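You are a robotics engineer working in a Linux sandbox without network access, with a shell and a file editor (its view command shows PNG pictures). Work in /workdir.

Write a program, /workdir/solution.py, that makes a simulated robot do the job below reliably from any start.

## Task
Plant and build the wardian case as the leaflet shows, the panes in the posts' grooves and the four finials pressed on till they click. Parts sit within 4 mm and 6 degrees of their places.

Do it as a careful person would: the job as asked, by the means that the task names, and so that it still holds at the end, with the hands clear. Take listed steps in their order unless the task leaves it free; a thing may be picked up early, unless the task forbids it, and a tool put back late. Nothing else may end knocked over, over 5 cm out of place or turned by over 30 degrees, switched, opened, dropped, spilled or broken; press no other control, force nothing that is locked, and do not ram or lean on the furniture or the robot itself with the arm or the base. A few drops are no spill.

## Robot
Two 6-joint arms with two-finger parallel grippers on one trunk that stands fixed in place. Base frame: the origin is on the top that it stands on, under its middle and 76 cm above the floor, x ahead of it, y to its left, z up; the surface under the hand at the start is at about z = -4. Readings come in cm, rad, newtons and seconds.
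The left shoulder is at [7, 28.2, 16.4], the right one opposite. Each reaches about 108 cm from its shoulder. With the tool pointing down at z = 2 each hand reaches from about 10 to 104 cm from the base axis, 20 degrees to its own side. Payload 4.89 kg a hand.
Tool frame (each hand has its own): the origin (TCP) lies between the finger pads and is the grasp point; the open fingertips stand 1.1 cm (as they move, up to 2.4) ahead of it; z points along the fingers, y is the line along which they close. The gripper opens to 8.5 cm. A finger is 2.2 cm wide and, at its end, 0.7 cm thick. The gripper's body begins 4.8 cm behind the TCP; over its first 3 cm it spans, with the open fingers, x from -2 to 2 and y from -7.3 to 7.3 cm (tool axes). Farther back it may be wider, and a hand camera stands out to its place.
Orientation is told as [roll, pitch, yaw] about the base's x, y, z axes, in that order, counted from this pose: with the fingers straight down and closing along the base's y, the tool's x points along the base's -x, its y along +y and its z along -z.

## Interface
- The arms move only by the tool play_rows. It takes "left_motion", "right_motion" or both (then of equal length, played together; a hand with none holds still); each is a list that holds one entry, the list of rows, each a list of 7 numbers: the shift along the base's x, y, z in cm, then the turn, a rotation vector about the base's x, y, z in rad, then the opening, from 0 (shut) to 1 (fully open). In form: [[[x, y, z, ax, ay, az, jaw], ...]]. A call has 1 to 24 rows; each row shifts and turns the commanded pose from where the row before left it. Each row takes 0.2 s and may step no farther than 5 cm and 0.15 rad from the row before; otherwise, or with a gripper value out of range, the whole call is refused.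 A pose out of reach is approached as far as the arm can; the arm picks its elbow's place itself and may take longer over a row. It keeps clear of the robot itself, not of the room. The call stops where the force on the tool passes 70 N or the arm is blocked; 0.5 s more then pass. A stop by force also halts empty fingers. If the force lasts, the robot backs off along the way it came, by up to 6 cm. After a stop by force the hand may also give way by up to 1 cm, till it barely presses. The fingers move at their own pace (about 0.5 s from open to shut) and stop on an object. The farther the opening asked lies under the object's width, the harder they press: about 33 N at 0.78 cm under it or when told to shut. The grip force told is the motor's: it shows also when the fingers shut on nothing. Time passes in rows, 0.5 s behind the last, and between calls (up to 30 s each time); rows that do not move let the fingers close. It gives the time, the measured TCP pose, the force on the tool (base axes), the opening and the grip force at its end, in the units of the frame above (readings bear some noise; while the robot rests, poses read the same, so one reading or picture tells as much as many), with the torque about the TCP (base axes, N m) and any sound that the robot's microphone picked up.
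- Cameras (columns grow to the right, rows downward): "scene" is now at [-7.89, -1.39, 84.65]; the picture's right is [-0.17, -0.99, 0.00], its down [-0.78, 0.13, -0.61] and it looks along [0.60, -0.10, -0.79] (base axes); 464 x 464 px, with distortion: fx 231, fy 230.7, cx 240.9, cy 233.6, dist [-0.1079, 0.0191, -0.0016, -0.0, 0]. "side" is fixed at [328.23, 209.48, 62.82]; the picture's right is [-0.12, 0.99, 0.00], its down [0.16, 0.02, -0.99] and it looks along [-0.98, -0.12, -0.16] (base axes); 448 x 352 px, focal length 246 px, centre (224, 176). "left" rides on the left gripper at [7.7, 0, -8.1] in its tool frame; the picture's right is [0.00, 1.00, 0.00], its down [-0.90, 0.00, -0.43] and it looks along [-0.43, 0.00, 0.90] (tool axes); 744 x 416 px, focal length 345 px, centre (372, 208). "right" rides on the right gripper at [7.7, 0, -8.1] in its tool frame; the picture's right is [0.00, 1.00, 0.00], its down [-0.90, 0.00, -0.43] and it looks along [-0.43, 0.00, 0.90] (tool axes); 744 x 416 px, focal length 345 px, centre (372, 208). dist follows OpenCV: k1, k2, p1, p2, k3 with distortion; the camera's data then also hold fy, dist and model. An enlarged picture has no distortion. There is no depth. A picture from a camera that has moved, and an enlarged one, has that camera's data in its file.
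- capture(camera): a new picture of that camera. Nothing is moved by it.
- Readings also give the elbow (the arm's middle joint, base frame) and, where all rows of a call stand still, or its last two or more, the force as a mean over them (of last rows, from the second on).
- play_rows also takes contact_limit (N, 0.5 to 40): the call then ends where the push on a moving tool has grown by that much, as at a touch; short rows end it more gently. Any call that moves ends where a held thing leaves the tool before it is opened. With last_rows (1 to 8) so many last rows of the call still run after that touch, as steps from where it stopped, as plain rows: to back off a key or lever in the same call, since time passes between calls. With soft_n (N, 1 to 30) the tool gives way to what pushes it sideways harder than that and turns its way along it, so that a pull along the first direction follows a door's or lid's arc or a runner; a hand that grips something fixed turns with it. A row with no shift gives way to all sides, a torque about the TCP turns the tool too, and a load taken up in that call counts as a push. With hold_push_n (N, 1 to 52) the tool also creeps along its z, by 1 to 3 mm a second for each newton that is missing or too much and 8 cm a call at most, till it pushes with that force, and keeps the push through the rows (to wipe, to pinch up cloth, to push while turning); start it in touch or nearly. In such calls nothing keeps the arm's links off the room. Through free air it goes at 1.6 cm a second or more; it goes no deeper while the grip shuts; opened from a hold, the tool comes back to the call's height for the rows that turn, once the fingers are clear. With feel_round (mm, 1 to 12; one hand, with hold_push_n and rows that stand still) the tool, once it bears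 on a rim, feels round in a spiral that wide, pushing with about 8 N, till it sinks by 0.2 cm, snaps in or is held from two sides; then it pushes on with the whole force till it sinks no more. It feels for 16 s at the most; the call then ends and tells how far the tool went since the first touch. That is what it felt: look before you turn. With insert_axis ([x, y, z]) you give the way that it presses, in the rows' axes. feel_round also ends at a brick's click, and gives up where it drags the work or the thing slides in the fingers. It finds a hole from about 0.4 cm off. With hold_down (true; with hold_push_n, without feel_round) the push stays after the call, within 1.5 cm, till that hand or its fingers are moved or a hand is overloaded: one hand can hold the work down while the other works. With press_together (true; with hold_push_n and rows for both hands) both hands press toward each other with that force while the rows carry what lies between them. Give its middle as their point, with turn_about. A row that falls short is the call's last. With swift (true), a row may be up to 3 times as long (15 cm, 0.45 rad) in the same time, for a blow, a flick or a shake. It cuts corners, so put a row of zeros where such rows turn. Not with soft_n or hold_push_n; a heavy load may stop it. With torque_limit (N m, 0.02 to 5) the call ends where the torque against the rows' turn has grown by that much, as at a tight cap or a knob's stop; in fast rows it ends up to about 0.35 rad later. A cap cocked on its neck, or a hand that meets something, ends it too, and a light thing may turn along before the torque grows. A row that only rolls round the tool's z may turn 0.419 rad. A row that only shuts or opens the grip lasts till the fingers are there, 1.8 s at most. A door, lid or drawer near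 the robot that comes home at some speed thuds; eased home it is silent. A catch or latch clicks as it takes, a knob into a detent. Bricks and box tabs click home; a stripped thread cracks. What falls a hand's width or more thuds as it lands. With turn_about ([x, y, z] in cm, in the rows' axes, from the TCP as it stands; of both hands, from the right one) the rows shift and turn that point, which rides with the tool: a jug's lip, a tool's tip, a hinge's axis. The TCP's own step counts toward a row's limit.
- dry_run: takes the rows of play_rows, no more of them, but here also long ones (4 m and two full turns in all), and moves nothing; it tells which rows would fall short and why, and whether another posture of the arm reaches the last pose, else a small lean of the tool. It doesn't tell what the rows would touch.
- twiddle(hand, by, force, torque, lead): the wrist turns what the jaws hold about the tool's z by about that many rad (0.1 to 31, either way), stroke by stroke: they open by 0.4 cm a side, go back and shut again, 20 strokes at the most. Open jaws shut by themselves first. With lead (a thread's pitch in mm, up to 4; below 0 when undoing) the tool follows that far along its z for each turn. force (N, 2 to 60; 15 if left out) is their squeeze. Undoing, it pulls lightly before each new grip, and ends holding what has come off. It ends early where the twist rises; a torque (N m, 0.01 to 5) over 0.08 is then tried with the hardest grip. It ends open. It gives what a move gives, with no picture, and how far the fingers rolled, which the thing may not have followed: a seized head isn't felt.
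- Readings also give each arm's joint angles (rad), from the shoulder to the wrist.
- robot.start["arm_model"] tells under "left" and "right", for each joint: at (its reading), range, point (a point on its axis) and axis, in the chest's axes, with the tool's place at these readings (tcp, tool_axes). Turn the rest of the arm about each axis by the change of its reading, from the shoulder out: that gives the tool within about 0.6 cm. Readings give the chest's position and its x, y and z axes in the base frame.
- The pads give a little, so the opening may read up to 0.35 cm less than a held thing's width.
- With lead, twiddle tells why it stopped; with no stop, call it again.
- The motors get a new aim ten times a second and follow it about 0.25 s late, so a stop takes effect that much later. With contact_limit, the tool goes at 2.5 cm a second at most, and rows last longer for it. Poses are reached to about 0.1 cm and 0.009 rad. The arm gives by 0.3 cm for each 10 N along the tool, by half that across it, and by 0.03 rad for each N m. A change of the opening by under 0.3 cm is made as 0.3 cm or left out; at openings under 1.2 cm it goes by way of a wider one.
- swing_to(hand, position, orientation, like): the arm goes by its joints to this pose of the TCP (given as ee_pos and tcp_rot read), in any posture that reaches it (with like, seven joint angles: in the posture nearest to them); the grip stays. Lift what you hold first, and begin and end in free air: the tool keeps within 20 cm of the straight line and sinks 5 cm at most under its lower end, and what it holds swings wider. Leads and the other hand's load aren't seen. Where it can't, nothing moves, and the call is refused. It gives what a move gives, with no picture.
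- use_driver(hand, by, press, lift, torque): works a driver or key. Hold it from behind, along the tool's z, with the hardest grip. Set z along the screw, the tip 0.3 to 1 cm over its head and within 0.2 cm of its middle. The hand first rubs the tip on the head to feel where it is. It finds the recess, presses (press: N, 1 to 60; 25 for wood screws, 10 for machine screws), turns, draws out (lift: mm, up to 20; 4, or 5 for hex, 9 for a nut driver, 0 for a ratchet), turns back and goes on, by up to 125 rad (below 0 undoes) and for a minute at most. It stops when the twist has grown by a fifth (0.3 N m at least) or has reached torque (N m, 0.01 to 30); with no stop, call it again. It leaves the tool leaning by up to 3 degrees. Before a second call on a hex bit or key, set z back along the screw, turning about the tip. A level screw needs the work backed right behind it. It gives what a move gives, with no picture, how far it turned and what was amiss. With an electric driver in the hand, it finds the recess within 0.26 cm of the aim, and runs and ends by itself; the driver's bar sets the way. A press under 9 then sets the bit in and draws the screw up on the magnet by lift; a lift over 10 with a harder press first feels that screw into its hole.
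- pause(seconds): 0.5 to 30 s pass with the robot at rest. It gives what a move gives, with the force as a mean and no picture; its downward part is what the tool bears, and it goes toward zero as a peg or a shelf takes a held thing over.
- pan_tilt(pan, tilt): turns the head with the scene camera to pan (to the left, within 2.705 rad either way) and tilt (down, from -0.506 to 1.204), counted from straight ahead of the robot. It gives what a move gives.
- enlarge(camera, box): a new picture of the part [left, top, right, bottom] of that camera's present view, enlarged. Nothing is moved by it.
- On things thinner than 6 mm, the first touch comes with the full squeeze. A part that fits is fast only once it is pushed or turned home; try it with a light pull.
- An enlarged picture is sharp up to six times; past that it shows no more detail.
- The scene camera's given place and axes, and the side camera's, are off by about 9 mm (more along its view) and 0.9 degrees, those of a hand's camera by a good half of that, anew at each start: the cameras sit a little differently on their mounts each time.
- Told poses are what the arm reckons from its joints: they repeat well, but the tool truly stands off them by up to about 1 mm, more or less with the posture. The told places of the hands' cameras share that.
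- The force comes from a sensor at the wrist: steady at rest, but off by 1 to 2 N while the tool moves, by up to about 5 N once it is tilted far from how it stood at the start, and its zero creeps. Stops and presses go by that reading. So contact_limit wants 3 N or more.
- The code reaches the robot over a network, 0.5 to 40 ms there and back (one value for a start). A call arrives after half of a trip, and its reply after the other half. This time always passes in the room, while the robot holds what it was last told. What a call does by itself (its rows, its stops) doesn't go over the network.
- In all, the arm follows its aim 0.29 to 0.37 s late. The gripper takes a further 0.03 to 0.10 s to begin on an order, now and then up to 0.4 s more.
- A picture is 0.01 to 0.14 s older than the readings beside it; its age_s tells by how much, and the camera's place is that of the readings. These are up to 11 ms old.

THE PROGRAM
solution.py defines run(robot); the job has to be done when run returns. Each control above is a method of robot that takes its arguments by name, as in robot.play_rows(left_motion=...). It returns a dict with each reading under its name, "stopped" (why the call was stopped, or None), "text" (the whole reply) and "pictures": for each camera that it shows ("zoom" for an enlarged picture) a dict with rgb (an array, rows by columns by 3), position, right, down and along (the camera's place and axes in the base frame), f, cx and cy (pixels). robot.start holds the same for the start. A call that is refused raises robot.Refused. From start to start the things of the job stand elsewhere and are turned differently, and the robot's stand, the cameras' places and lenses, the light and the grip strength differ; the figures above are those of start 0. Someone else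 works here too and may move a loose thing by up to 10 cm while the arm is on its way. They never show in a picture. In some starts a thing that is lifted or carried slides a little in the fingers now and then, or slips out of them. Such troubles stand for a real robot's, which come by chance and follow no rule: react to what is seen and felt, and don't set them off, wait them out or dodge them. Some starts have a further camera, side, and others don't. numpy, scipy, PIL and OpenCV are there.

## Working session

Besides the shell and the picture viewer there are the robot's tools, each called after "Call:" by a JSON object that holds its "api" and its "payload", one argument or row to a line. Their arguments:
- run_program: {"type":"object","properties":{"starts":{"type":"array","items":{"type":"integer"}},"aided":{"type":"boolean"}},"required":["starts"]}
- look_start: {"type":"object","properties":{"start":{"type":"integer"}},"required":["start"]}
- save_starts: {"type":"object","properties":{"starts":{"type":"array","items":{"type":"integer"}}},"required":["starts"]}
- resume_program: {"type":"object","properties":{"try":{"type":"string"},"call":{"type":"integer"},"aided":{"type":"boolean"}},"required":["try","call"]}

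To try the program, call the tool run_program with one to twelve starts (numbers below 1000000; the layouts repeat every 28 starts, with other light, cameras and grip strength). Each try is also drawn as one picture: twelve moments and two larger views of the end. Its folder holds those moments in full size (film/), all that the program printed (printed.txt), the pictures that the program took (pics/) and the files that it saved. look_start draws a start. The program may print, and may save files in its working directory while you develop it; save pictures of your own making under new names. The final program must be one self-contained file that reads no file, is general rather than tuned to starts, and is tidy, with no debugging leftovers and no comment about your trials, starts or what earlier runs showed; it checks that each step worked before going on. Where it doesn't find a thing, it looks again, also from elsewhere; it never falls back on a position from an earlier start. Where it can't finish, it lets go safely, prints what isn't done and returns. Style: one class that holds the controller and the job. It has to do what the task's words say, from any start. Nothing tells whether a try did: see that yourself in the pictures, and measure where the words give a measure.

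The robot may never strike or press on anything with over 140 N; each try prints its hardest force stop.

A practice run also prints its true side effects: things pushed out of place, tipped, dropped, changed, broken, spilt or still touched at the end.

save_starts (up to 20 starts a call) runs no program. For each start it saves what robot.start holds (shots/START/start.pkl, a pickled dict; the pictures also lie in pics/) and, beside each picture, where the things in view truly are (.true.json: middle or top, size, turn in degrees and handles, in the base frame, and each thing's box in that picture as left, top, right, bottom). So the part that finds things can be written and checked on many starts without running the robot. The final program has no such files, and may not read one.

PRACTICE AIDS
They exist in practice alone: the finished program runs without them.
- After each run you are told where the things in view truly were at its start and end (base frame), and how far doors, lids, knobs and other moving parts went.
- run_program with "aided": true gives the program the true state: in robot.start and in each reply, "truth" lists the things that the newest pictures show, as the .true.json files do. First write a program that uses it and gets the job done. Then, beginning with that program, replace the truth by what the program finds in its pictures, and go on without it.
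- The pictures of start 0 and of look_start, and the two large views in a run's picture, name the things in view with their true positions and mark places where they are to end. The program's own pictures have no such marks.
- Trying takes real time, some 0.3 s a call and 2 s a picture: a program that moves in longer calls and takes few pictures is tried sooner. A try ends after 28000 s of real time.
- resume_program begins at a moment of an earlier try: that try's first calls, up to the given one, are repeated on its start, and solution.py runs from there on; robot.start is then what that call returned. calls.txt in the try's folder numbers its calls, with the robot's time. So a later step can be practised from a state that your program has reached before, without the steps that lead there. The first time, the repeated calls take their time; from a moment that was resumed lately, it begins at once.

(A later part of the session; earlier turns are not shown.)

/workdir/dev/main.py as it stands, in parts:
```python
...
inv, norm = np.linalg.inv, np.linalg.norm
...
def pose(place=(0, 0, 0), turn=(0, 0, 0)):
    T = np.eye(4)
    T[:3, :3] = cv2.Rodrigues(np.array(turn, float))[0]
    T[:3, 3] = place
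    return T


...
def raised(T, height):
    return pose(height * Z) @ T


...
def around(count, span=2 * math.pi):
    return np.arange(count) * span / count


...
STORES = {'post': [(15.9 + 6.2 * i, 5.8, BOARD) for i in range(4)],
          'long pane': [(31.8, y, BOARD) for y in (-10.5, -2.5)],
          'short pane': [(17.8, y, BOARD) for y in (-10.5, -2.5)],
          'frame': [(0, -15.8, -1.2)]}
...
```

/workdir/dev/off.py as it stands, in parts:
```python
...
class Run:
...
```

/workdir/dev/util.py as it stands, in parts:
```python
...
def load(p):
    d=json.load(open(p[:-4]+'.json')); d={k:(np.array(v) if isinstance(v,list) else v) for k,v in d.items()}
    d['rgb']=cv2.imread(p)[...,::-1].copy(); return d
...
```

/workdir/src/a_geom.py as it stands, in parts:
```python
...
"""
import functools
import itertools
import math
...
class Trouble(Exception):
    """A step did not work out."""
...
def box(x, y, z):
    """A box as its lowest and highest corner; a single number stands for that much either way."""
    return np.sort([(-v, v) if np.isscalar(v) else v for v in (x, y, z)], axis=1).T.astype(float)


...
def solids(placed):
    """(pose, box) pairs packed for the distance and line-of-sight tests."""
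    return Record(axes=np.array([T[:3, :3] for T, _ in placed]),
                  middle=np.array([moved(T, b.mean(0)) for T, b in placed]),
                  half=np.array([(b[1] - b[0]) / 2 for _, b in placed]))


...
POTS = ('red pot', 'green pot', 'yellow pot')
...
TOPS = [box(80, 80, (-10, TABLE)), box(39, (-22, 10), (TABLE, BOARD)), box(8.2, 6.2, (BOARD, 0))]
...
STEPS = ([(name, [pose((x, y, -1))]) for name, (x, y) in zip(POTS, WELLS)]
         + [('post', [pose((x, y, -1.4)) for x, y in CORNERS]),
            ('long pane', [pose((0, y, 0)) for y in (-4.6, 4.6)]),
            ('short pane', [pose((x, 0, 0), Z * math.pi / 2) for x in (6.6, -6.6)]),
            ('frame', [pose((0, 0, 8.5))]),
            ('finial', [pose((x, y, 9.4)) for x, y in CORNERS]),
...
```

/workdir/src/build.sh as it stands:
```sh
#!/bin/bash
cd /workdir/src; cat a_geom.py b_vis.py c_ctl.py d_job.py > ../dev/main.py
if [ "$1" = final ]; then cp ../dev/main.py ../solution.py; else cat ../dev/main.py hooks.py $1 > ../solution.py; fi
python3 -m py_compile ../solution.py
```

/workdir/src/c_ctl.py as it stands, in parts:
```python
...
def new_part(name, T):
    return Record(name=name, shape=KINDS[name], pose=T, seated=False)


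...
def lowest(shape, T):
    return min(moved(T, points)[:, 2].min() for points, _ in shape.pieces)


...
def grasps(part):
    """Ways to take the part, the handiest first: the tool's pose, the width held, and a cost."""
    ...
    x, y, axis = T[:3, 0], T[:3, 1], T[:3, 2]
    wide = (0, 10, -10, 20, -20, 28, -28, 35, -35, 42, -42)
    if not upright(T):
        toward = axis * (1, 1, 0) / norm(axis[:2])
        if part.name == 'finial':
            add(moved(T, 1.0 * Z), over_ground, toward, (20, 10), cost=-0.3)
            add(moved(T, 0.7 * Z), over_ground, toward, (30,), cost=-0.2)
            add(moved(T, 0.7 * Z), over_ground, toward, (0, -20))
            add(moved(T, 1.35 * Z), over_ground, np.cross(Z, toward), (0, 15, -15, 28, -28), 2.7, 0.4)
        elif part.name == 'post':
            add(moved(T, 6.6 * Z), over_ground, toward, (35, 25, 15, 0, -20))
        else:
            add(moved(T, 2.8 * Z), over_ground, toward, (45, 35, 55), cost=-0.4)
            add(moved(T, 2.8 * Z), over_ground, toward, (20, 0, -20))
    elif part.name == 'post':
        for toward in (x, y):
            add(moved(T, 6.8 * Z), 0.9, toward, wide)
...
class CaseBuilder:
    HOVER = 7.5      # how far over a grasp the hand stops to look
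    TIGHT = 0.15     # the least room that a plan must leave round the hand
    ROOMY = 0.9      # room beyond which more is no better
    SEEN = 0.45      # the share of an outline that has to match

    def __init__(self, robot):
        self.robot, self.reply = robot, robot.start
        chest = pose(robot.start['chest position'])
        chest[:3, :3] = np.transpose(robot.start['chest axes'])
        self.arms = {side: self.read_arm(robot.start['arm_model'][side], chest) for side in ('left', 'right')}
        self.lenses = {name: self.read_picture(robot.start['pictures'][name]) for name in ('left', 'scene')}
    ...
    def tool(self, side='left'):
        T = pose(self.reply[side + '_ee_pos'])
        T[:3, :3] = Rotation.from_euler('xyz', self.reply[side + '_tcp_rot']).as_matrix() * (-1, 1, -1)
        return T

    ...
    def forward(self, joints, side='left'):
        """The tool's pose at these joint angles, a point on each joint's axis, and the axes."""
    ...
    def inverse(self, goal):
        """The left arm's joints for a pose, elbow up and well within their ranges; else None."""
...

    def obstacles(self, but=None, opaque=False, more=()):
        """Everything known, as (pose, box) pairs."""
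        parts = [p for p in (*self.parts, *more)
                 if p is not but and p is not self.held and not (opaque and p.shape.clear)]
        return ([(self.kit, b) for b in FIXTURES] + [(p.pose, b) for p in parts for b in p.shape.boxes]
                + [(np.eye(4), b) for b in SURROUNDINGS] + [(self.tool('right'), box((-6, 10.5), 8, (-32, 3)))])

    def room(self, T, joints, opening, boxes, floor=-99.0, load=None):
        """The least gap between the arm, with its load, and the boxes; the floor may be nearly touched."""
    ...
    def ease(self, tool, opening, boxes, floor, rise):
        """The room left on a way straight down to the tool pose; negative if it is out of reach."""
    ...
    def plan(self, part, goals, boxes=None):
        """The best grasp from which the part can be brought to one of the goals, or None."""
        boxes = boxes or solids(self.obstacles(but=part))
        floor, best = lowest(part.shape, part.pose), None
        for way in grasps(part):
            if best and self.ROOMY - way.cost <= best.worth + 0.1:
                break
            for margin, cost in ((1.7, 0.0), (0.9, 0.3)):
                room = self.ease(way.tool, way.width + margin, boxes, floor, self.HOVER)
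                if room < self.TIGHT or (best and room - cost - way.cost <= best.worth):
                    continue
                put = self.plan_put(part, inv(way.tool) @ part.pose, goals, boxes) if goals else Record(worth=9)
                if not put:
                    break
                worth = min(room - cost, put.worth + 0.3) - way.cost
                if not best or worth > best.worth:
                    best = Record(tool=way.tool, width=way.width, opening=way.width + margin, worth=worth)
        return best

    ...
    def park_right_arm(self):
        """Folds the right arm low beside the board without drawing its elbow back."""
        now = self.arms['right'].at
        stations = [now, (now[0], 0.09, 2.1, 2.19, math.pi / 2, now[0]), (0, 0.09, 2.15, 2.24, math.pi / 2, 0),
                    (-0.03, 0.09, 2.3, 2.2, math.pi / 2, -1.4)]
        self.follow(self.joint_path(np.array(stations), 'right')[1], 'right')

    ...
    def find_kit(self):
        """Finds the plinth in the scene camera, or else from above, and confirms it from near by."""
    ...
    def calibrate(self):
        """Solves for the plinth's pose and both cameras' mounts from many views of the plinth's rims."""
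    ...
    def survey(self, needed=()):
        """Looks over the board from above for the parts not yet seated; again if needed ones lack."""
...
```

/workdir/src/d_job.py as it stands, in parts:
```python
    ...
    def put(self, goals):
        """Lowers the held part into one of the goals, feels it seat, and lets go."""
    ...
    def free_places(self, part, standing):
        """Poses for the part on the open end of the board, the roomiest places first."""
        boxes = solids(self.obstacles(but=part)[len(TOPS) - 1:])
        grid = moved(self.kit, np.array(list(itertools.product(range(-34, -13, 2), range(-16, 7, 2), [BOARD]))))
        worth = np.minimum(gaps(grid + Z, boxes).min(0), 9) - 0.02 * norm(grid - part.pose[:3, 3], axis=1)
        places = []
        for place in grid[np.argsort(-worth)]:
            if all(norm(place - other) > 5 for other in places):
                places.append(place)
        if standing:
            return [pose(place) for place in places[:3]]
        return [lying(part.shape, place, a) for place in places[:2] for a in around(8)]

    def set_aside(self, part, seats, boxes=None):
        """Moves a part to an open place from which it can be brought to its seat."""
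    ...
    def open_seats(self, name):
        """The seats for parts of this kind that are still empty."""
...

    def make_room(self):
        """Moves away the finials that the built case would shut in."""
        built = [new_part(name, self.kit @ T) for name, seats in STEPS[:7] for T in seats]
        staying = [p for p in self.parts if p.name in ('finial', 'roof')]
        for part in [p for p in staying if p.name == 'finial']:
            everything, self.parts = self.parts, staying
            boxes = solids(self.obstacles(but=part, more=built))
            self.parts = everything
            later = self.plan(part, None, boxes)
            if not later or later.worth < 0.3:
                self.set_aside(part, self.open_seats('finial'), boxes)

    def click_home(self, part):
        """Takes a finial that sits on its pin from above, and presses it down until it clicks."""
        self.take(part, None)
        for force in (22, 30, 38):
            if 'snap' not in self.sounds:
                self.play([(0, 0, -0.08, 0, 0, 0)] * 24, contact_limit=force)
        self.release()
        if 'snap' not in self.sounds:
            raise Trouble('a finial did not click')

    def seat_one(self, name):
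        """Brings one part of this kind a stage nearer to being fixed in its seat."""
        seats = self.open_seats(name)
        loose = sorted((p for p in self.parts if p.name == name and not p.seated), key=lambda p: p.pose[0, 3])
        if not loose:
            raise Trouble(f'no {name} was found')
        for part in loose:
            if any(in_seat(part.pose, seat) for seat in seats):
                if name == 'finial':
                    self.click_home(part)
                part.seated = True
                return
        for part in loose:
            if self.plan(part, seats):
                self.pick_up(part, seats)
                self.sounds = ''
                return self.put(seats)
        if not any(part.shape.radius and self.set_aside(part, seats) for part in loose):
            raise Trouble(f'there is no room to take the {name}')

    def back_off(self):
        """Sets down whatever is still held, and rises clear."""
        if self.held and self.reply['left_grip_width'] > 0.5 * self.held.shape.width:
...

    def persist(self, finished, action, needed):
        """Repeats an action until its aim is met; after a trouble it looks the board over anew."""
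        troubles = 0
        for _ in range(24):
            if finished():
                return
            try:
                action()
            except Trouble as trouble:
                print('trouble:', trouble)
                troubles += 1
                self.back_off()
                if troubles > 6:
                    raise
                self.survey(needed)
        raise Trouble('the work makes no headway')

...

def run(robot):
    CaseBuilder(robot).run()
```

Call:
{"api": "run_program", "payload": {
  "starts": [3],
  "aided": true
}}

```text
start 3: the program ran to its end; ended at 106 s after 46 calls; force stops 0; side effects: none; picture: runs/016_start3/film.png
truly, at the start (base frame, cm): potted nerve plant middle [38.2, -11.5, 0.2], turned -99.0 degrees; potted fern middle [49.7, 1.5, 0.6], turned 80.0 degrees; potted peperomia middle [19.3, 8.5, -0.9], turned -153.0 degrees; corner post middle [97.0, 9.0, 3.1], turned 180.0 degrees; corner post middle [90.8, 9.0, 3.1], turned 180.0 degrees; corner post middle [84.6, 9.0, 3.1], turned 180.0 degrees; corner post middle [78.4, 9.0, 3.1], turned 180.0 degrees; long glass pane middle [94.3, 0.7, 1.4], turned 180.0 degrees; short glass pane middle [80.3, -7.3, 1.4], turned 180.0 degrees; short glass pane middle [80.3, 0.7, 1.4], turned 180.0 degrees; top frame middle [62.5, -12.6, -1.2], turned 180.0 degrees; glazed roof middle [40.2, -1.1, 0.4], turned -109.0 degrees; brass finial middle [52.8, -14.1, -2.0], turned 110.0 degrees; brass finial middle [51.6, 12.4, -2.0], turned 63.0 degrees; brass finial middle [54.8, 15.8, -3.2], turned -124.0 degrees; brass finial middle [36.9, 15.7, -3.3], turned 50.0 degrees
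truly, at the end (base frame, cm): potted nerve plant middle [38.2, -11.5, 0.2], turned -99.0 degrees; potted fern middle [49.7, 1.5, 0.6], turned 80.0 degrees; potted peperomia middle [19.3, 8.5, -0.9], turned -153.0 degrees; corner post middle [97.0, 9.0, 3.1], turned 180.0 degrees; corner post middle [90.8, 9.0, 3.1], turned 180.0 degrees; corner post middle [84.6, 9.0, 3.1], turned 180.0 degrees; corner post middle [78.4, 9.0, 3.1], turned 180.0 degrees; long glass pane middle [94.3, 0.7, 1.4], turned 180.0 degrees; short glass pane middle [80.3, -7.3, 1.4], turned 180.0 degrees; top frame middle [62.5, -12.6, -1.2], turned 180.0 degrees; glazed roof middle [40.2, -1.1, 0.4], turned -109.0 degrees; brass finial middle [52.8, -14.1, -2.0], turned 110.0 degrees; brass finial middle [51.6, 12.4, -2.0], turned 63.0 degrees; brass finial middle [54.8, 15.8, -3.2], turned -124.0 degrees; brass finial middle [33.5, 16.1, -3.3], turned 84.0 degrees; wardian case leaflet middle [64.0, -45.4, 9.3], turned -168.0 degrees
stopped: the fingers missed the finial; not done: red pot, green pot, yellow pot, post, long pane, short pane, frame, finial, roof
```

```bash
cd /workdir && cut -c1-330 runs/016_start3/log.txt; tail -12 runs/016_start3/calls.txt
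```

```text
   5.3 find_kit call 1
   9.2  fit#0 g plinth sup 0.95 [876] [62.6   3.22 -2.36] yaw 0.4 tilt 0.7  1.1s
   9.2 calibrate call 4
  41.4 kit [62.57  3.23 -0.39] yaw 0.04 {'left': (array([-0.15,  0.02, -0.74]), array([-0.21,  0.14,  0.5 ])), 'scene': (array([-0.45,  0.1 , -1.94]), array([ 0.1 , -0.81,  0.64]))} {'left': array([0.19, 0.33, 0.  ], dtype=float32), 'scene': array([0.15, 0.31, 0.  ], dtype=float32)}
  41.4 survey call 23
  57.9 parts [('roof', [40.3, -1.1, 0.8]), ('red pot', [38.2, -11.5, -1.2]), ('green pot', [49.8, 1.5, -1.1]), ('yellow pot', [19.4, 8.5, -2.3]), ('finial', [54.7, 15.6, -3.2]), ('finial', [36.7, 15.9, -3.2]), ('finial', [53.1, -13.9, -2.0]), ('finial', [51.8, 12.7, -2.0])] lacking {}
  57.9 make_room call 35
  57.9  set_aside call 35 finial
  57.9   take call 35 finial
  92.3    fit#49 loca finial sup 0.86 [65] [36.9  15.76 -3.18] yaw 144.6 tilt 90.2 err [-0.07  0.03  0.11] tyaw 50.0 tilt 93 0.1s
 101.7    fit#50 loca finial sup 0.86 [66] [36.9  15.75 -3.2 ] yaw 144.6 tilt 90.2 err [-0.07  0.02  0.09] tyaw 50.0 tilt 93 0.0s
 105.9    TROUBLE take the fingers missed the finial
 105.9   TROUBLE set_aside the fingers missed the finial
 105.9  TROUBLE make_room the fingers missed the finial
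 105.9 cpu 53.605244778999996
35 57.9 s enlarge
36 92.3 s play_rows
37 92.3 s enlarge
38 93.3 s play_rows
39 96.5 s play_rows
40 97.4 s play_rows
41 98.2 s play_rows
42 99.0 s play_rows
43 101.7 s play_rows
44 101.7 s enlarge
45 103.2 s play_rows
46 105.9 s play_rows
```

```bash
cd /workdir && python3 dev/off.py 016_start3 4 420 lp 49 50; ls runs/016_start3/film; python3 - <<'E'
import sys; sys.path.insert(0,'/workdir/dev')
from off import *
R=Run('016_start3')
for i in (17,18): 
    T=R.log['views'][i]['hand'][0][0]; print(T[:3,3],T[:3,2],T[:3,0],R.log['views'][i]['hand'][0][1].ravel())
E
```

```text
00_0s.png
01_5s.png
02_12s.png
03_20s.png
04_26s.png
05_31s.png
06_47s.png
07_54s.png
08_92s.png
09_97s.png
10_103s.png
11_106s.png
[37.58 16.5   6.2 ] [-0.28 -0.38 -0.88] [-0.52 -0.71  0.47] [-1.1   2.2  -1.63  1.1   2.9   2.17]
[37.53 16.54 -1.14] [-0.27 -0.38 -0.88] [-0.52 -0.72  0.47] [-1.1   2.2  -1.63  1.1   2.9   2.17]
```

View /tmp/a.png

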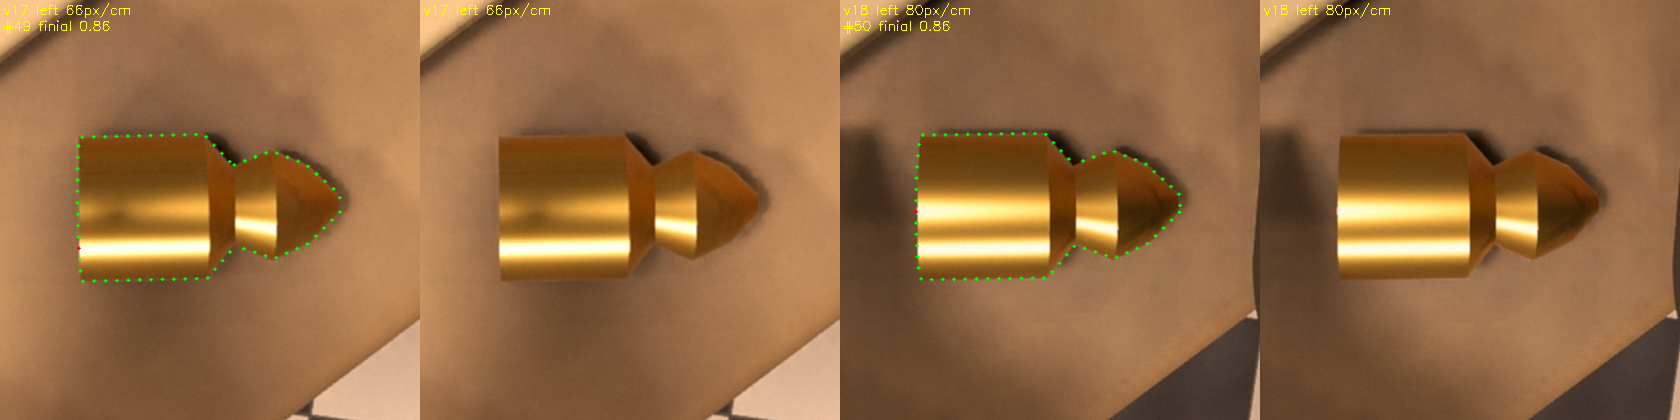

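```bash
cd /workdir && cat > dev/ed.py <<'E'
class Ed:
    def __init__(s,f): s.f='/workdir/src/'+f; s.s=open(s.f).read()
    def __enter__(s): return s
    def __exit__(s,t,*a):
        if t is None: open(s.f,'w').write(s.s)
    def rep(s,a,b):
        assert s.s.count(a)==1,(s.s.count(a),a); s.s=s.s.replace(a,b)
    def cut(s,a,b,new):
        i=s.s.index(a); j=s.s.index(b,i) if b else len(s.s); s.s=s.s[:i]+new+s.s[j:]
E
cd dev; python3 - <<'E'
from ed import Ed
with Ed('c_ctl.py') as e:
    e.rep("(0, 15, -15, 28, -28), 2.7, 0.4)","(0, 12, -12), 2.7, 0.9)")
    e.rep("ROOMY = 0.9 ","ROOMY = 0.7 ")
    e.rep("((1.7, 0.0), (0.9, 0.3))","((1.7, 0.0), (1.1, 0.15), (0.65, 0.4))")
with Ed('d_job.py') as e:
    e.cut("    def make_room(self):","    def click_home(",'''    def make_room(self):
        """Moves away a finial that the built case would shut in; tells whether it did."""
        staying = [p for p in self.parts if p.name in ('finial', 'roof') and not p.seated]
        case = (self.kit, box(8.1, 6.1, (0, 10)))
        for part in [p for p in staying if p.name == 'finial']:
            boxes = solids(self.obstacles([p for p in staying if p is not part]) + [case])
            if not self.plan(part, None, boxes) and self.set_aside(part, self.open_seats('finial'), boxes):
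                return True
        return False

''')
    e.rep('''fixed in its seat."""
        seats = self.open_seats(name)
''','''fixed in its seat, if one is left."""
        seats = self.open_seats(name)
        if not seats:
            return False
''')
    e.rep('''                part.seated = True
                return
''','''                part.seated = True
                return True
''')
    e.rep('''                return self.put(seats)
''','''                self.put(seats)
                return True
''')
    e.rep('''            raise Trouble(f'there is no room to take the {name}')

    def back_off''','''            raise Trouble(f'there is no room to take the {name}')
        return True

    def back_off''')
    e.cut("    def persist(","def run(robot):",'''    def persist(self, action, needed):
        """Repeats an action while it finds work; after a trouble the board is looked over anew."""
        troubles = 0
        for _ in range(40):
            try:
                if not action():
                    return
            except Trouble as trouble:
                troubles += 1
                if troubles > 6:
                    raise
                print('looking again:', trouble)
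                self.back_off()
                self.survey(needed)
        raise Trouble('the work makes no headway')

    def build(self):
        self.park_right_arm()
        self.find_kit()
        self.calibrate()
        self.survey(dict(STEPS))
        for name, _ in STEPS:
            if name in (POTS[0], 'post', 'long pane'):
                self.persist(self.make_room, ['finial'])
            self.persist(functools.partial(self.seat_one, name), [name])

    def run(self):
        try:
            self.build()
        except (Trouble, self.robot.Refused) as trouble:
            undone = ', '.join(name for name, _ in STEPS if self.open_seats(name))
            print(f'stopped: {trouble}; not done: {undone}')
            with contextlib.suppress(Trouble, self.robot.Refused):
                self.back_off()


''')
    e.rep("boxes = solids(self.obstacles(but=part)[len(TOPS) - 1:])","boxes = solids(self.obstacles(but=part)[len(TOPS) - 1:])")
with Ed('a_geom.py') as e:
    e.rep("import functools\n","import contextlib\nimport functools\n")
with Ed('c_ctl.py') as e:
    e.rep('''    def obstacles(self, but=None, opaque=False, more=()):
        """Everything known, as (pose, box) pairs."""
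        parts = [p for p in (*self.parts, *more)
''','''    def obstacles(self, parts=None, but=None, opaque=False):
        """The fixed things and these parts (else all that are known) as (pose, box) pairs."""
        parts = [p for p in (self.parts if parts is None else parts)
''')
E
../src/build.sh
```

```text
(no output)
```

Call:
{"api": "run_program", "payload": {
  "starts": [3],
  "aided": true
}}

```text
start 3: the program ran to its end; ended at 632 s after 295 calls; force stops 0; side effects: none; picture: runs/017_start3/film.png
truly, at the start (base frame, cm): potted nerve plant middle [38.2, -11.5, 0.2], turned -99.0 degrees; potted fern middle [49.7, 1.5, 0.6], turned 80.0 degrees; potted peperomia middle [19.3, 8.5, -0.9], turned -153.0 degrees; corner post middle [97.0, 9.0, 3.1], turned 180.0 degrees; corner post middle [90.8, 9.0, 3.1], turned 180.0 degrees; corner post middle [84.6, 9.0, 3.1], turned 180.0 degrees; corner post middle [78.4, 9.0, 3.1], turned 180.0 degrees; long glass pane middle [94.3, 0.7, 1.4], turned 180.0 degrees; short glass pane middle [80.3, -7.3, 1.4], turned 180.0 degrees; short glass pane middle [80.3, 0.7, 1.4], turned 180.0 degrees; top frame middle [62.5, -12.6, -1.2], turned 180.0 degrees; glazed roof middle [40.2, -1.1, 0.4], turned -109.0 degrees; brass finial middle [52.8, -14.1, -2.0], turned 110.0 degrees; brass finial middle [51.6, 12.4, -2.0], turned 63.0 degrees; brass finial middle [54.8, 15.8, -3.2], turned -124.0 degrees; brass finial middle [36.9, 15.7, -3.3], turned 50.0 degrees
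truly, at the end (base frame, cm): potted nerve plant middle [66.1, 3.1, 1.6], turned -139.0 degrees; potted fern middle [62.5, 3.2, 2.0], turned 81.0 degrees; potted peperomia middle [58.8, 3.2, 1.7], turned -149.0 degrees; corner post middle [97.0, 9.0, 3.1], turned -180.0 degrees; corner post middle [90.8, 9.0, 3.1], turned -180.0 degrees; corner post middle [69.1, 7.8, 4.1], turned 180.0 degrees; corner post middle [69.1, -1.4, 4.1], turned 180.0 degrees; long glass pane middle [94.3, 0.7, 1.4], turned -180.0 degrees; short glass pane middle [80.3, -7.3, 1.4], turned -180.0 degrees; short glass pane middle [80.3, 0.7, 1.4], turned -180.0 degrees; top frame middle [62.5, -12.6, -1.2], turned -180.0 degrees; glazed roof middle [40.2, -1.1, 0.4], turned -109.0 degrees; brass finial middle [52.7, -14.1, -2.1], turned 150.0 degrees; brass finial middle [51.8, 12.3, -2.1], turned -13.0 degrees; brass finial middle [54.8, 15.8, -3.2], turned -124.0 degrees; brass finial middle [36.9, 15.7, -3.3], turned 50.0 degrees
looking again: there is no room to set the yellow pot down
looking again: there is no room to take the post
looking again: there is no room to take the post
looking again: there is no room to take the post
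looking again: there is no room to take the post
looking again: there is no room to take the post
looking again: there is no room to take the post
stopped: there is no room to take the post; not done: post, long pane, short pane, frame, finial, roof
```

```bash
cd /workdir && sed -n '6,75p' runs/017_start3/log.txt | cut -c1-175 | sed 's/ tyaw/ /; s/  */ /g'
```

```text
 59.7 parts [('roof', [40.2, -1.1, 0.7]), ('red pot', [38.2, -11.5, -1.2]), ('green pot', [49.8, 1.5, -1.1]), ('yellow pot', [19.4, 8.5, -2.3]), ('finial', [54.7, 15.6, -3.3]
 59.7 make_room call 35
 59.7 seat_one call 35 red pot
 59.7 take call 35 red pot
 94.8 fit#49 loca red pot sup 0.69 [171] [ 38.26 -11.47 0.26] yaw 5.8 tilt 0.5 err [-0.01 -0. 0.05] -99.0 tilt 0 0.1s
 101.6 fit#50 loca red pot sup 0.71 [181] [ 38.21 -11.5 0.27] yaw 5.8 tilt 0.4 err [-0.06 -0.02 0.06] -99.0 tilt 0 0.1s
 103.0 tool [ 38.3 -11.47 1.26] z [-0. -0.01 -1. ] x [-0.93 -0.36 0. ] w 3.09 37.9
 105.9 fit#51 meas red pot sup 0.66 [178, 114] [ 38.28 -11.45 7.49] yaw 5.4 tilt 1.3 err [-0.09 0.02 0.18] -101.0 tilt 2 0.5s
 105.9 put call 46
 109.5 fit#52 meas red pot sup 0.69 [180, 121] [66.25 3.29 6. ] yaw 25.9 tilt 0.6 err [-0.02 0.06 -0. ] -81.0 tilt 1 0.5s
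 116.0 EV 53 stopped in row 20 (left hand): the force on the tool changed by as much as {} [66.1, 3.23, 2.95] F [0.1, 0.2, 1.2] w 3.03
 120.8 fit#53 meas red pot sup 0.62 [147, 5] [65.91 3.24 1.8 ] yaw -12.4 tilt 5.6 err [-0.26 0.02 0.19] -122.0 tilt 0 0.3s
 126.5 fit#54 meas red pot sup 0.72 [179, 85] [66.28 3.46 5.84] yaw 49.6 tilt 5.6 err [0.01 0.03 0.03] -59.0 tilt 6 0.5s
 140.0 fit#55 meas red pot sup 0.59 [151, 35] [65.95 3.34 1.94] yaw -29.9 tilt 0.4 err [-0.22 0.11 0.33] -139.0 tilt 0 0.2s
 144.5 fit#56 look red pot sup 0.67 [142, 142] [66.09 3.18 1.67] yaw -30.2 tilt 0.3 err [-0.08 0.05 0.07] -139.0 tilt 0 0.1s
 144.5 seat_one call 71 red pot
 144.5 seat_one call 71 red pot
 144.5 seat_one call 71 green pot
 144.5 take call 71 green pot
 146.7 fit#57 loca green pot sup 0.79 [171] [49.72 1.53 0.66] yaw -6.5 tilt 0.3 err [-0.05 0. 0.06] 80.0 tilt 0 0.1s
 155.9 fit#58 loca green pot sup 0.71 [180] [49.74 1.55 0.64] yaw -6.5 tilt 0.3 err [-0.03 0.02 0.03] 80.0 tilt 0 0.1s
 157.3 tool [49.76 1.58 1.15] z [-0. 0. -1.] x [-0.99 0.11 0. ] w 3.09 38.2
 160.2 fit#59 meas green pot sup 0.71 [181] [49.73 1.63 8.21] yaw -4.5 tilt 0.3 err [-0.04 0. -0. ] 80.0 tilt 0 0.4s
 160.2 put call 85
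 162.9 fit#60 meas green pot sup 0.74 [181, 125] [62.68 3.19 12.39] yaw 42.8 tilt 0.2 err [ 0.01 -0.04 -0.02] 124.0 tilt 0 0.5s
 168.6 EV 91 stopped in row 20 (left hand): the force on the tool changed by as much as {} [62.57, 3.24, 2.54] F [0.1, 0.6, 1.3] w 3.09
 173.4 fit#61 meas green pot sup 0.82 [149] [62.67 3.28 1.92] yaw -2.2 tilt 1.8 err [ 0.1 0.05 -0.09] 81.0 tilt 0 0.2s
 177.4 fit#62 look green pot sup 0.87 [146, 143] [62.58 3.26 2. ] yaw -0.2 tilt 0.6 err [ 0.01 0.03 -0.01] 81.0 tilt 0 0.1s
 177.4 seat_one call 98 green pot
 177.4 seat_one call 98 green pot
 177.4 seat_one call 98 yellow pot
 177.4 take call 98 yellow pot
 181.4 fit#63 loca yellow pot sup 0.55 [173] [19.29 8.51 -0.82] yaw 1.3 tilt 0.2 err [-0.08 -0.02 0.07] -153.0 tilt 0 0.1s
 190.8 fit#64 loca yellow pot sup 0.51 [181] [19.31 8.52 -0.82] yaw 1.3 tilt 0.2 err [-0.06 -0.01 0.08] -153.0 tilt 0 0.1s
 192.8 tool [19.33 8.46 -0.05] z [-0. 0. -1.] x [-1. -0.02 -0. ] w 3.09 38.0
 195.6 fit#65 meas yellow pot sup 0.54 [183, 69] [19.19 8.5 7.09] yaw -2.1 tilt 14.9 err [-0.18 -0.03 0.59] -153.0 tilt 0 0.4s
 195.6 put call 112
 195.6 TROUBLE put there is no room to set the yellow pot down
 195.6 TROUBLE seat_one there is no room to set the yellow pot down
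 195.6 back_off call 112
 195.6 EV 113 stopped in row 24 (left hand): the force on the tool changed by as much as {} [19.33, 8.48, -0.03] F [0.3, 0.0, 1.1] w 3.09
 204.4 survey call 115
 219.6 parts [('roof', [40.2, -1.1, 0.8]), ('yellow pot', [19.4, 8.5, -2.4]), ('finial', [54.7, 15.6, -3.2]), ('finial', [36.7, 15.9, -3.1]), ('finial', [52.9, -13.8, -2.1]), 
 219.6 seat_one call 127 yellow pot
 219.6 take call 127 yellow pot
 248.8 fit#96 loca yellow pot sup 0.51 [172] [19.33 8.5 -0.83] yaw -3.4 tilt 0.1 err [-0.04 -0.02 0.06] -153.0 tilt 0 0.1s
 256.6 fit#97 loca yellow pot sup 0.53 [181] [19.33 8.51 -0.83] yaw -3.4 tilt 0.1 err [-0.04 -0.02 0.07] -153.0 tilt 0 0.1s
 257.9 tool [19.29 8.52 -0.02] z [ 0. -0.01 -1. ] x [-1. 0.06 -0. ] w 3.03 37.6
 260.8 fit#98 meas yellow pot sup 0.49 [179, 76] [19.67 8.58 6.28] yaw -1.3 tilt 8.5 err [ 0.3 -0.05 -0.22] -153.0 tilt 0 0.3s
 260.8 put call 139
 264.9 fit#99 meas yellow pot sup 0.61 [180, 125] [58.86 3.02 12.44] yaw 37.4 tilt 7.3 err [-0.01 -0.01 -0.06] -112.0 tilt 9 0.4s
 270.3 EV 145 stopped in row 20 (left hand): the force on the tool changed by as much as {} [58.84, 3.32, 2.59] F [0.2, 0.2, 1.2] w 3.03
 275.1 fit#100 meas yellow pot sup 0.64 [149] [58.94 3.32 1.66] yaw 0.8 tilt 2.1 err [-0.03 -0.01 -0.05] -149.0 tilt 2 0.2s
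 279.1 fit#101 look yellow pot sup 0.64 [141, 144] [58.88 3.23 1.66] yaw -0.1 tilt 0.7 err [ 0.01 0. -0.04] -149.0 tilt 0 0.1s
 279.1 seat_one call 152 yellow pot
 279.1 seat_one call 152 yellow pot
 279.1 make_room call 152
 279.1 seat_one call 152 post
 279.1 take call 152 post
 282.6 fit#102 loca post sup 0.89 [103] [78.5 9.04 3.03] yaw 0.2 tilt 0.1 err [ 0.03 0.01 -0.08] 180.0 tilt 0 0.1s
 292.0 fit#103 loca post sup 0.86 [126] [78.49 9.04 3.04] yaw 0.0 tilt 0.2 err [ 0.02 0.01 -0.06] 180.0 tilt 0 0.1s
 293.4 tool [78.49 9.02 5.5 ] z [-0. -0. -1.] x [-1. -0.01 0. ] w 1.92 37.2
 296.3 fit#104 meas post sup 0.58 [130, 124] [78.09 9.13 10.71] yaw 1.1 tilt 4.0 err [-0.38 -0. 0.2 ] -180.0 tilt 0 0.3s
 296.3 put call 166
 299.3 fit#105 meas post sup 0.67 [135, 133] [69.4 -1.28 8.99] yaw 39.7 tilt 3.0 err [-0.07 -0.01 0.19] -141.0 tilt 4 0.3s
 307.0 EV 175 stopped in row 22 (left hand): the force on the tool changed by as much as {} [69.36, -1.36, 6.51] F [0.0, 0.2, 1.4] w 1.89
 311.9 fit#106 meas post sup 0.67 [125, 78] [69.13 -1.34 4.26] yaw 0.3 tilt 0.2 err [-0.14 0.03 0.15] 179.0 tilt 1 0.2s
 316.0 fit#107 look post sup 0.88 [100, 151] [69.21 -1.34 4.09] yaw -0.6 tilt 0.2 err [ 0.04 0.03 -0.02] 180.0 tilt 0 0.1s
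 316.0 seat_one call 182 post
 316.0 seat_one call 182 post
```

```bash
cd /workdir && python3 dev/off.py 017_start3 4 440 l 53 65 104 105
```

```text
(no output)
```

View /tmp/a.png

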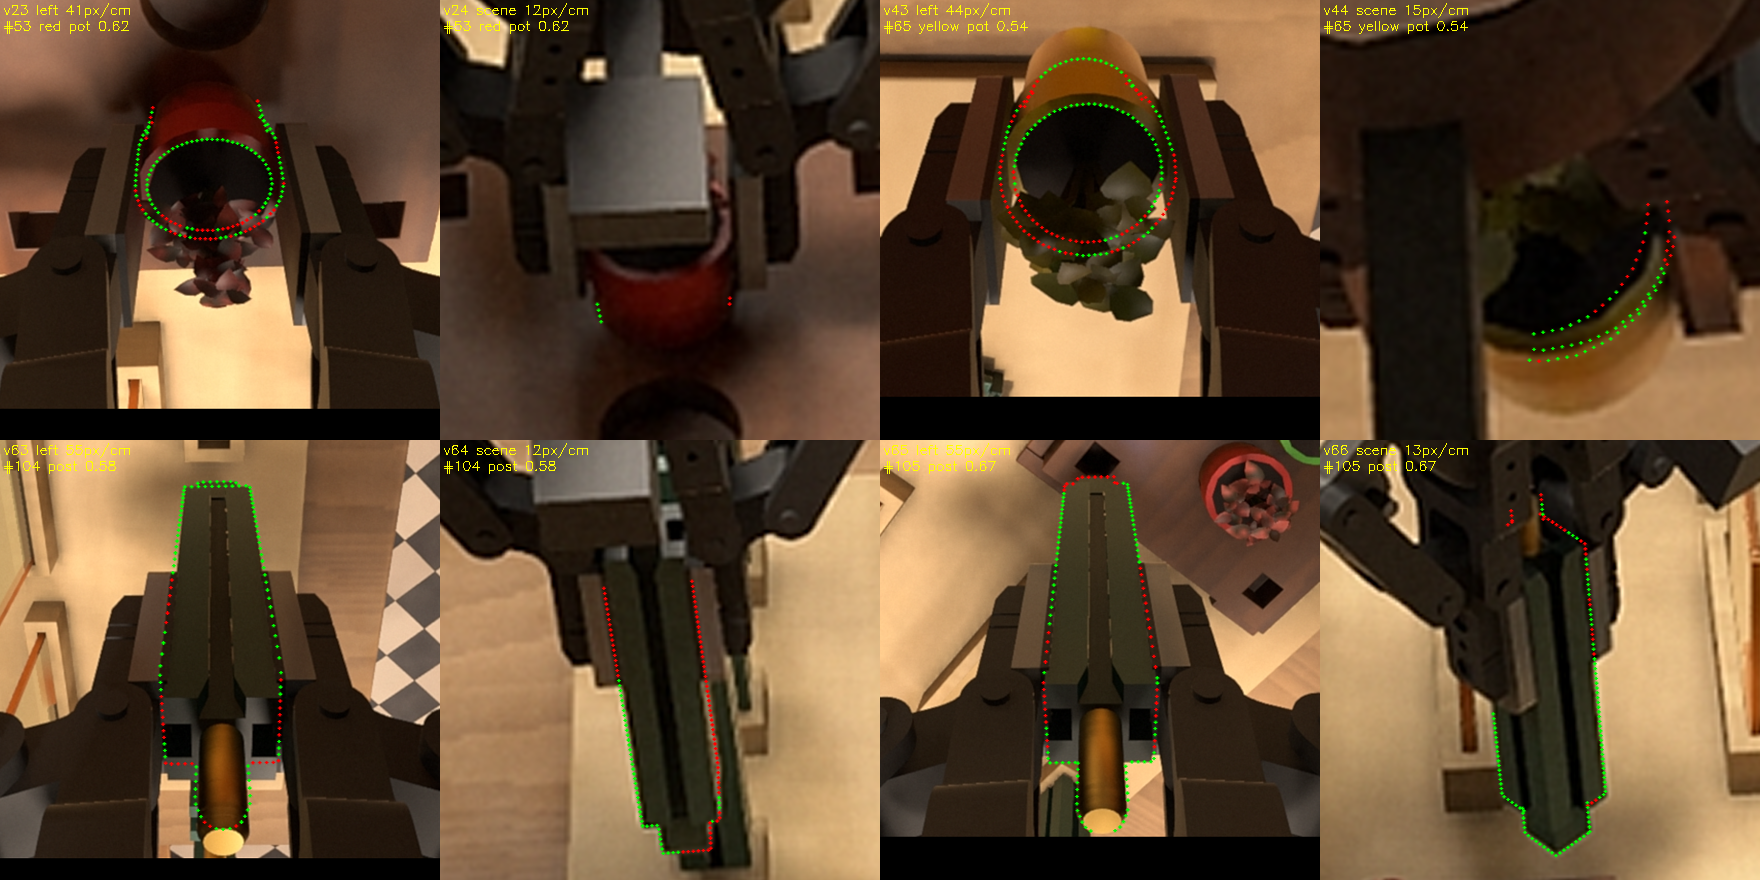

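```bash
cd /workdir/dev && cat > sim.py <<'E'
from off import *
class FakeRobot:
    class Refused(Exception): pass
    def __init__(s,S): s.start=pickle.load(open(f'/workdir/shots/{S}/start.pkl','rb'))
def builder(S=3,kit=None):
    b=CaseBuilder(FakeRobot(S)); b.reply=dict(b.reply)
    T=b.forward(np.array((-0.03,0.09,2.3,2.2,math.pi/2,-1.4)),'right')[0]
    b.reply['right_ee_pos']=T[:3,3]; b.reply['right_tcp_rot']=Rotation.from_matrix(T[:3,:3]*(-1,1,-1)).as_euler('xyz')
    b.kit=pose((62.5,3.2,-0.4)) if kit is None else kit
    b.parts=[new_part(n,b.kit@pose(p)) for n in STORES for p in STORES[n]]
    return b
E
python3 - <<'E'
from sim import *
b=builder(); print(b.tool('right')[:3,3]); b.parts=b.parts[2:]
for part in b.parts[:3]:
  boxes=solids(b.obstacles(but=part)); print(part.name,part.pose[:3,3])
  for w in grasps(part):
    if abs(w.tool[1,2])>.01 or w.tool[0,2]<0 or abs(w.tool[0,0])<.5: continue
    j=b.inverse(w.tool); j2=b.inverse(raised(w.tool,7.5))
    if j is not None: print(w.tool[:3,3],w.tool[:3,2],w.tool[:3,0],j,j2 is not None,round(b.room(w.tool,j,w.width+1.7,boxes),2))
E
```

```text
[ 42.21 -29.67   4.4 ]
post [90.8  9.  -2.8]
[90.54  9.    5.47] [ 0.17  0.   -0.98] [-0.98  0.   -0.17] [0.23 1.09 0.7  1.96 1.61 0.23] True 2.99
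[90.29  9.    5.4 ] [ 0.34  0.   -0.94] [-0.94  0.   -0.34] [0.25 1.01 0.94 2.28 1.65 0.23] True 2.82
[90.1   9.    5.32] [ 0.47  0.   -0.88] [-0.88  0.   -0.47] [0.26 0.97 1.08 2.53 1.69 0.23] True 2.66
[89.95  9.    5.22] [ 0.57  0.   -0.82] [-0.82  0.   -0.57] [0.27 0.97 1.17 2.73 1.72 0.22] True 2.59
[89.8   9.    5.11] [ 0.67  0.   -0.74] [-0.74  0.   -0.67] [0.28 0.98 1.24 2.93 1.75 0.21] True 1.93
post [97.   9.  -2.8]
[96.49  9.    5.4 ] [ 0.34  0.   -0.94] [-0.94  0.   -0.34] [0.23 1.2  0.55 2.09 1.65 0.22] True 1.3
[96.3   9.    5.32] [ 0.47  0.   -0.88] [-0.88  0.   -0.47] [0.24 1.13 0.76 2.37 1.68 0.21] True 0.54
[96.15  9.    5.22] [ 0.57  0.   -0.82] [-0.82  0.   -0.57] [0.25 1.1  0.89 2.59 1.71 0.2 ] True -0.25
[96.    9.    5.11] [ 0.67  0.   -0.74] [-0.74  0.   -0.67] [0.25 1.1  0.98 2.79 1.74 0.19] True -0.47
long pane [94.3 -7.3 -2.8]
[93.62 -7.3   4.77] [ 0.57  0.   -0.82] [-0.82  0.   -0.57] [0.44 1.3  0.49 2.35 1.82 0.37] True -0.29
[93.51 -7.3   4.68] [ 0.67  0.   -0.74] [-0.74  0.   -0.67] [0.45 1.28 0.61 2.57 1.87 0.34] True -0.65
[91.55 -7.3   4.84] [ 0.47  0.   -0.88] [-0.88  0.   -0.47] [0.44 1.27 0.49 2.21 1.77 0.39] True 1.34
[91.42 -7.3   4.77] [ 0.57  0.   -0.82] [-0.82  0.   -0.57] [0.45 1.22 0.65 2.43 1.82 0.38] True -0.29
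[93.62 -7.3   4.77] [ 0.57  0.   -0.82] [0.82 0.   0.57] [ 0.44  1.3   0.49  2.35  1.82 -2.78] True 1.91
[95.71 -7.3   4.68] [ 0.67  0.   -0.74] [-0.74  0.   -0.67] [0.44 1.36 0.44 2.48 1.86 0.34] True -0.65
[91.31 -7.3   4.68] [ 0.67  0.   -0.74] [-0.74  0.   -0.67] [0.46 1.21 0.75 2.64 1.87 0.35] True -0.65
[93.51 -7.3   4.68] [ 0.67  0.   -0.74] [0.74 0.   0.67] [ 0.45  1.28  0.61  2.57  1.87 -2.8 ] True 1.14
[91.55 -7.3   4.84] [ 0.47  0.   -0.88] [0.88 0.   0.47] [ 0.44  1.27  0.49  2.21  1.77 -2.75] True 2.28
[91.42 -7.3   4.77] [ 0.57  0.   -0.82] [0.82 0.   0.57] [ 0.45  1.22  0.65  2.43  1.82 -2.77] True 2.1
[95.71 -7.3   4.68] [ 0.67  0.   -0.74] [0.74 0.   0.67] [ 0.44  1.36  0.44  2.48  1.86 -2.81] True 1.41
[91.31 -7.3   4.68] [ 0.67  0.   -0.74] [0.74 0.   0.67] [ 0.46  1.21  0.75  2.64  1.87 -2.79] True 1.14
```

```bash
cd /workdir/dev && sed -n '76,92p' ../runs/017_start3/log.txt | cut -c1-200 | sed 's/ tyaw/ /; s/  */ /g'; python3 - <<'E'
from sim import *
import time
b=builder(); b.parts=b.parts[2:]
for n,S in STEPS[:4]:
    for T in S[:2]:
        p=new_part(n,b.kit@T); p.seated=True; b.parts.append(p)
part=b.parts[0]; boxes=solids(b.obstacles(but=part)); seats=b.open_seats('post')
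t=time.time(); print(b.plan(part,seats),time.time()-t)
for w in grasps(part)[:]:
    if abs(w.tool[1,2])>.01 or w.tool[0,2]<0 or w.tool[0,0]>0 or b.inverse(w.tool) is None: continue
    g=inv(w.tool)@part.pose
    print(w.tool[:3,2],[[round(float(b.ease(s@pose(turn=Z*a)@inv(g),3.2,boxes,lowest(part.shape,s),6.4)),2) for a in around(4)] for s in seats])
E
```

```text
 316.0 take call 182 post
 318.4 fit#108 loca post sup 0.88 [103] [84.69 9.04 3.02] yaw 0.1 tilt 0.1 err [ 0.02 0.02 -0.08] 180.0 tilt 0 0.1s
 325.0 fit#109 loca post sup 0.88 [126] [84.69 9.01 3.06] yaw 0.0 tilt 0.3 err [ 0.02 -0.01 -0.05] 180.0 tilt 0 0.1s
 326.4 tool [84.7 9.05 5.45] z [-0.01 0. -1. ] x [-1. -0. 0.01] w 1.89 38.1
 329.3 fit#110 meas post sup 0.61 [130, 141] [84.31 9.09 10.71] yaw 0.9 tilt 3.7 err [-0.36 0.06 0.1 ] -180.0 tilt 1 0.3s
 329.3 put call 193
 332.0 fit#111 meas post sup 0.73 [135, 138] [69.4 8.04 8.93] yaw 39.9 tilt 2.9 err [-0.07 0.01 0.12] -141.0 tilt 4 0.4s
 340.0 EV 202 stopped in row 21 (left hand): the force on the tool changed by as much as {} [69.37, 7.86, 6.48] F [-0.3, 0.6, 1.6] w 1.89
 344.8 fit#112 meas post sup 0.60 [122, 62] [69. 7.86 4.57] yaw 0.9 tilt 3.2 err [-0.27 0.03 0.46] 180.0 tilt 2 0.2s
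 348.8 fit#113 look post sup 0.84 [99, 151] [69.16 7.84 4.04] yaw 0.7 tilt 0.1 err [-0.01 0.01 -0.06] 180.0 tilt 0 0.1s
 348.8 seat_one call 209 post
 348.8 seat_one call 209 post
 348.8 set_aside call 209 post
 348.8 set_aside call 209 post
 348.8 TROUBLE seat_one there is no room to take the post
 348.8 back_off call 209
 355.4 survey call 211
namespace(tool=array([[-0.98, -0.  ,  0.17, 90.54],
       [ 0.  ,  1.  ,  0.  ,  9.  ],
       [-0.17,  0.  , -0.98,  5.47],
       [ 0.  ,  0.  ,  0.  ,  1.  ]]), width=1.89, opening=3.59, worth=np.float64(0.7127335374002834)) 0.12125945091247559
[ 0.17  0.   -0.98] [[0.7, 0.7, 0.7, 0.7], [0.7, 0.7, 0.7, 0.7]]
[ 0.34  0.   -0.94] [[0.7, 0.7, 0.34, 0.7], [0.7, 0.7, 0.34, 0.7]]
[ 0.47  0.   -0.88] [[0.7, 0.7, -0.81, 0.7], [0.7, 0.7, -0.81, 0.7]]
[ 0.57  0.   -0.82] [[0.7, 0.7, -0.98, 0.68], [0.7, 0.68, -0.98, 0.7]]
[ 0.67  0.   -0.74] [[0.7, -0.31, -0.94, 0.3], [0.7, 0.3, -9.0, 0.7]]
```

```bash
cd /workdir/dev && python3 - <<'E'
from sim import *
R=Run('017_start3'); b=builder(3,R.kit)
for i,f in enumerate(R.fits[60:150],60):
    if f['name']=='post' and f['caller']=='candidate': print(i,f['pose'][:3,3],f['pose'][:3,2],round(f['support'],2),len(f['guesses']))
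E
sed -n '93,96p' ../runs/017_start3/log.txt | cut -c1-600
```

```text
66 [78.51  9.01 -2.82] [-0.  0.  1.] 0.79 1
67 [84.76  9.01 -2.83] [-0.  0.  1.] 0.82 1
68 [90.99  9.01 -2.83] [-0.01  0.    1.  ] 0.71 1
69 [97.12  9.07 -2.74] [-0.  0.  1.] 0.79 1
114 [77.81  8.81 -2.77] [0.06 0.01 1.  ] 0.18 1
115 [83.97  8.8  -2.8 ] [0.   0.01 1.  ] 0.17 1
116 [90.95  9.   -2.83] [-0.01  0.01  1.  ] 0.72 1
117 [97.17  9.04 -2.79] [-0.01  0.    1.  ] 0.74 1
142 [77.83  8.8  -2.78] [0.05 0.01 1.  ] 0.18 1
143 [84.   8.8 -2.8] [-0.    0.01  1.  ] 0.16 1
144 [90.97  9.   -2.83] [-0.01  0.    1.  ] 0.72 1
145 [97.09  9.07 -2.69] [-0.01  0.    1.  ] 0.75 1
 369.2 parts [('roof', [40.2, -1.1, 0.7]), ('finial', [54.6, 15.6, -3.3]), ('finial', [36.7, 15.9, -3.2]), ('finial', [52.9, -13.8, -2.1]), ('finial', [51.9, 12.7, -2.0])] lacking {}
 369.2 seat_one call 223 post
 369.2  set_aside call 223 post
 369.2  set_aside call 223 post
```

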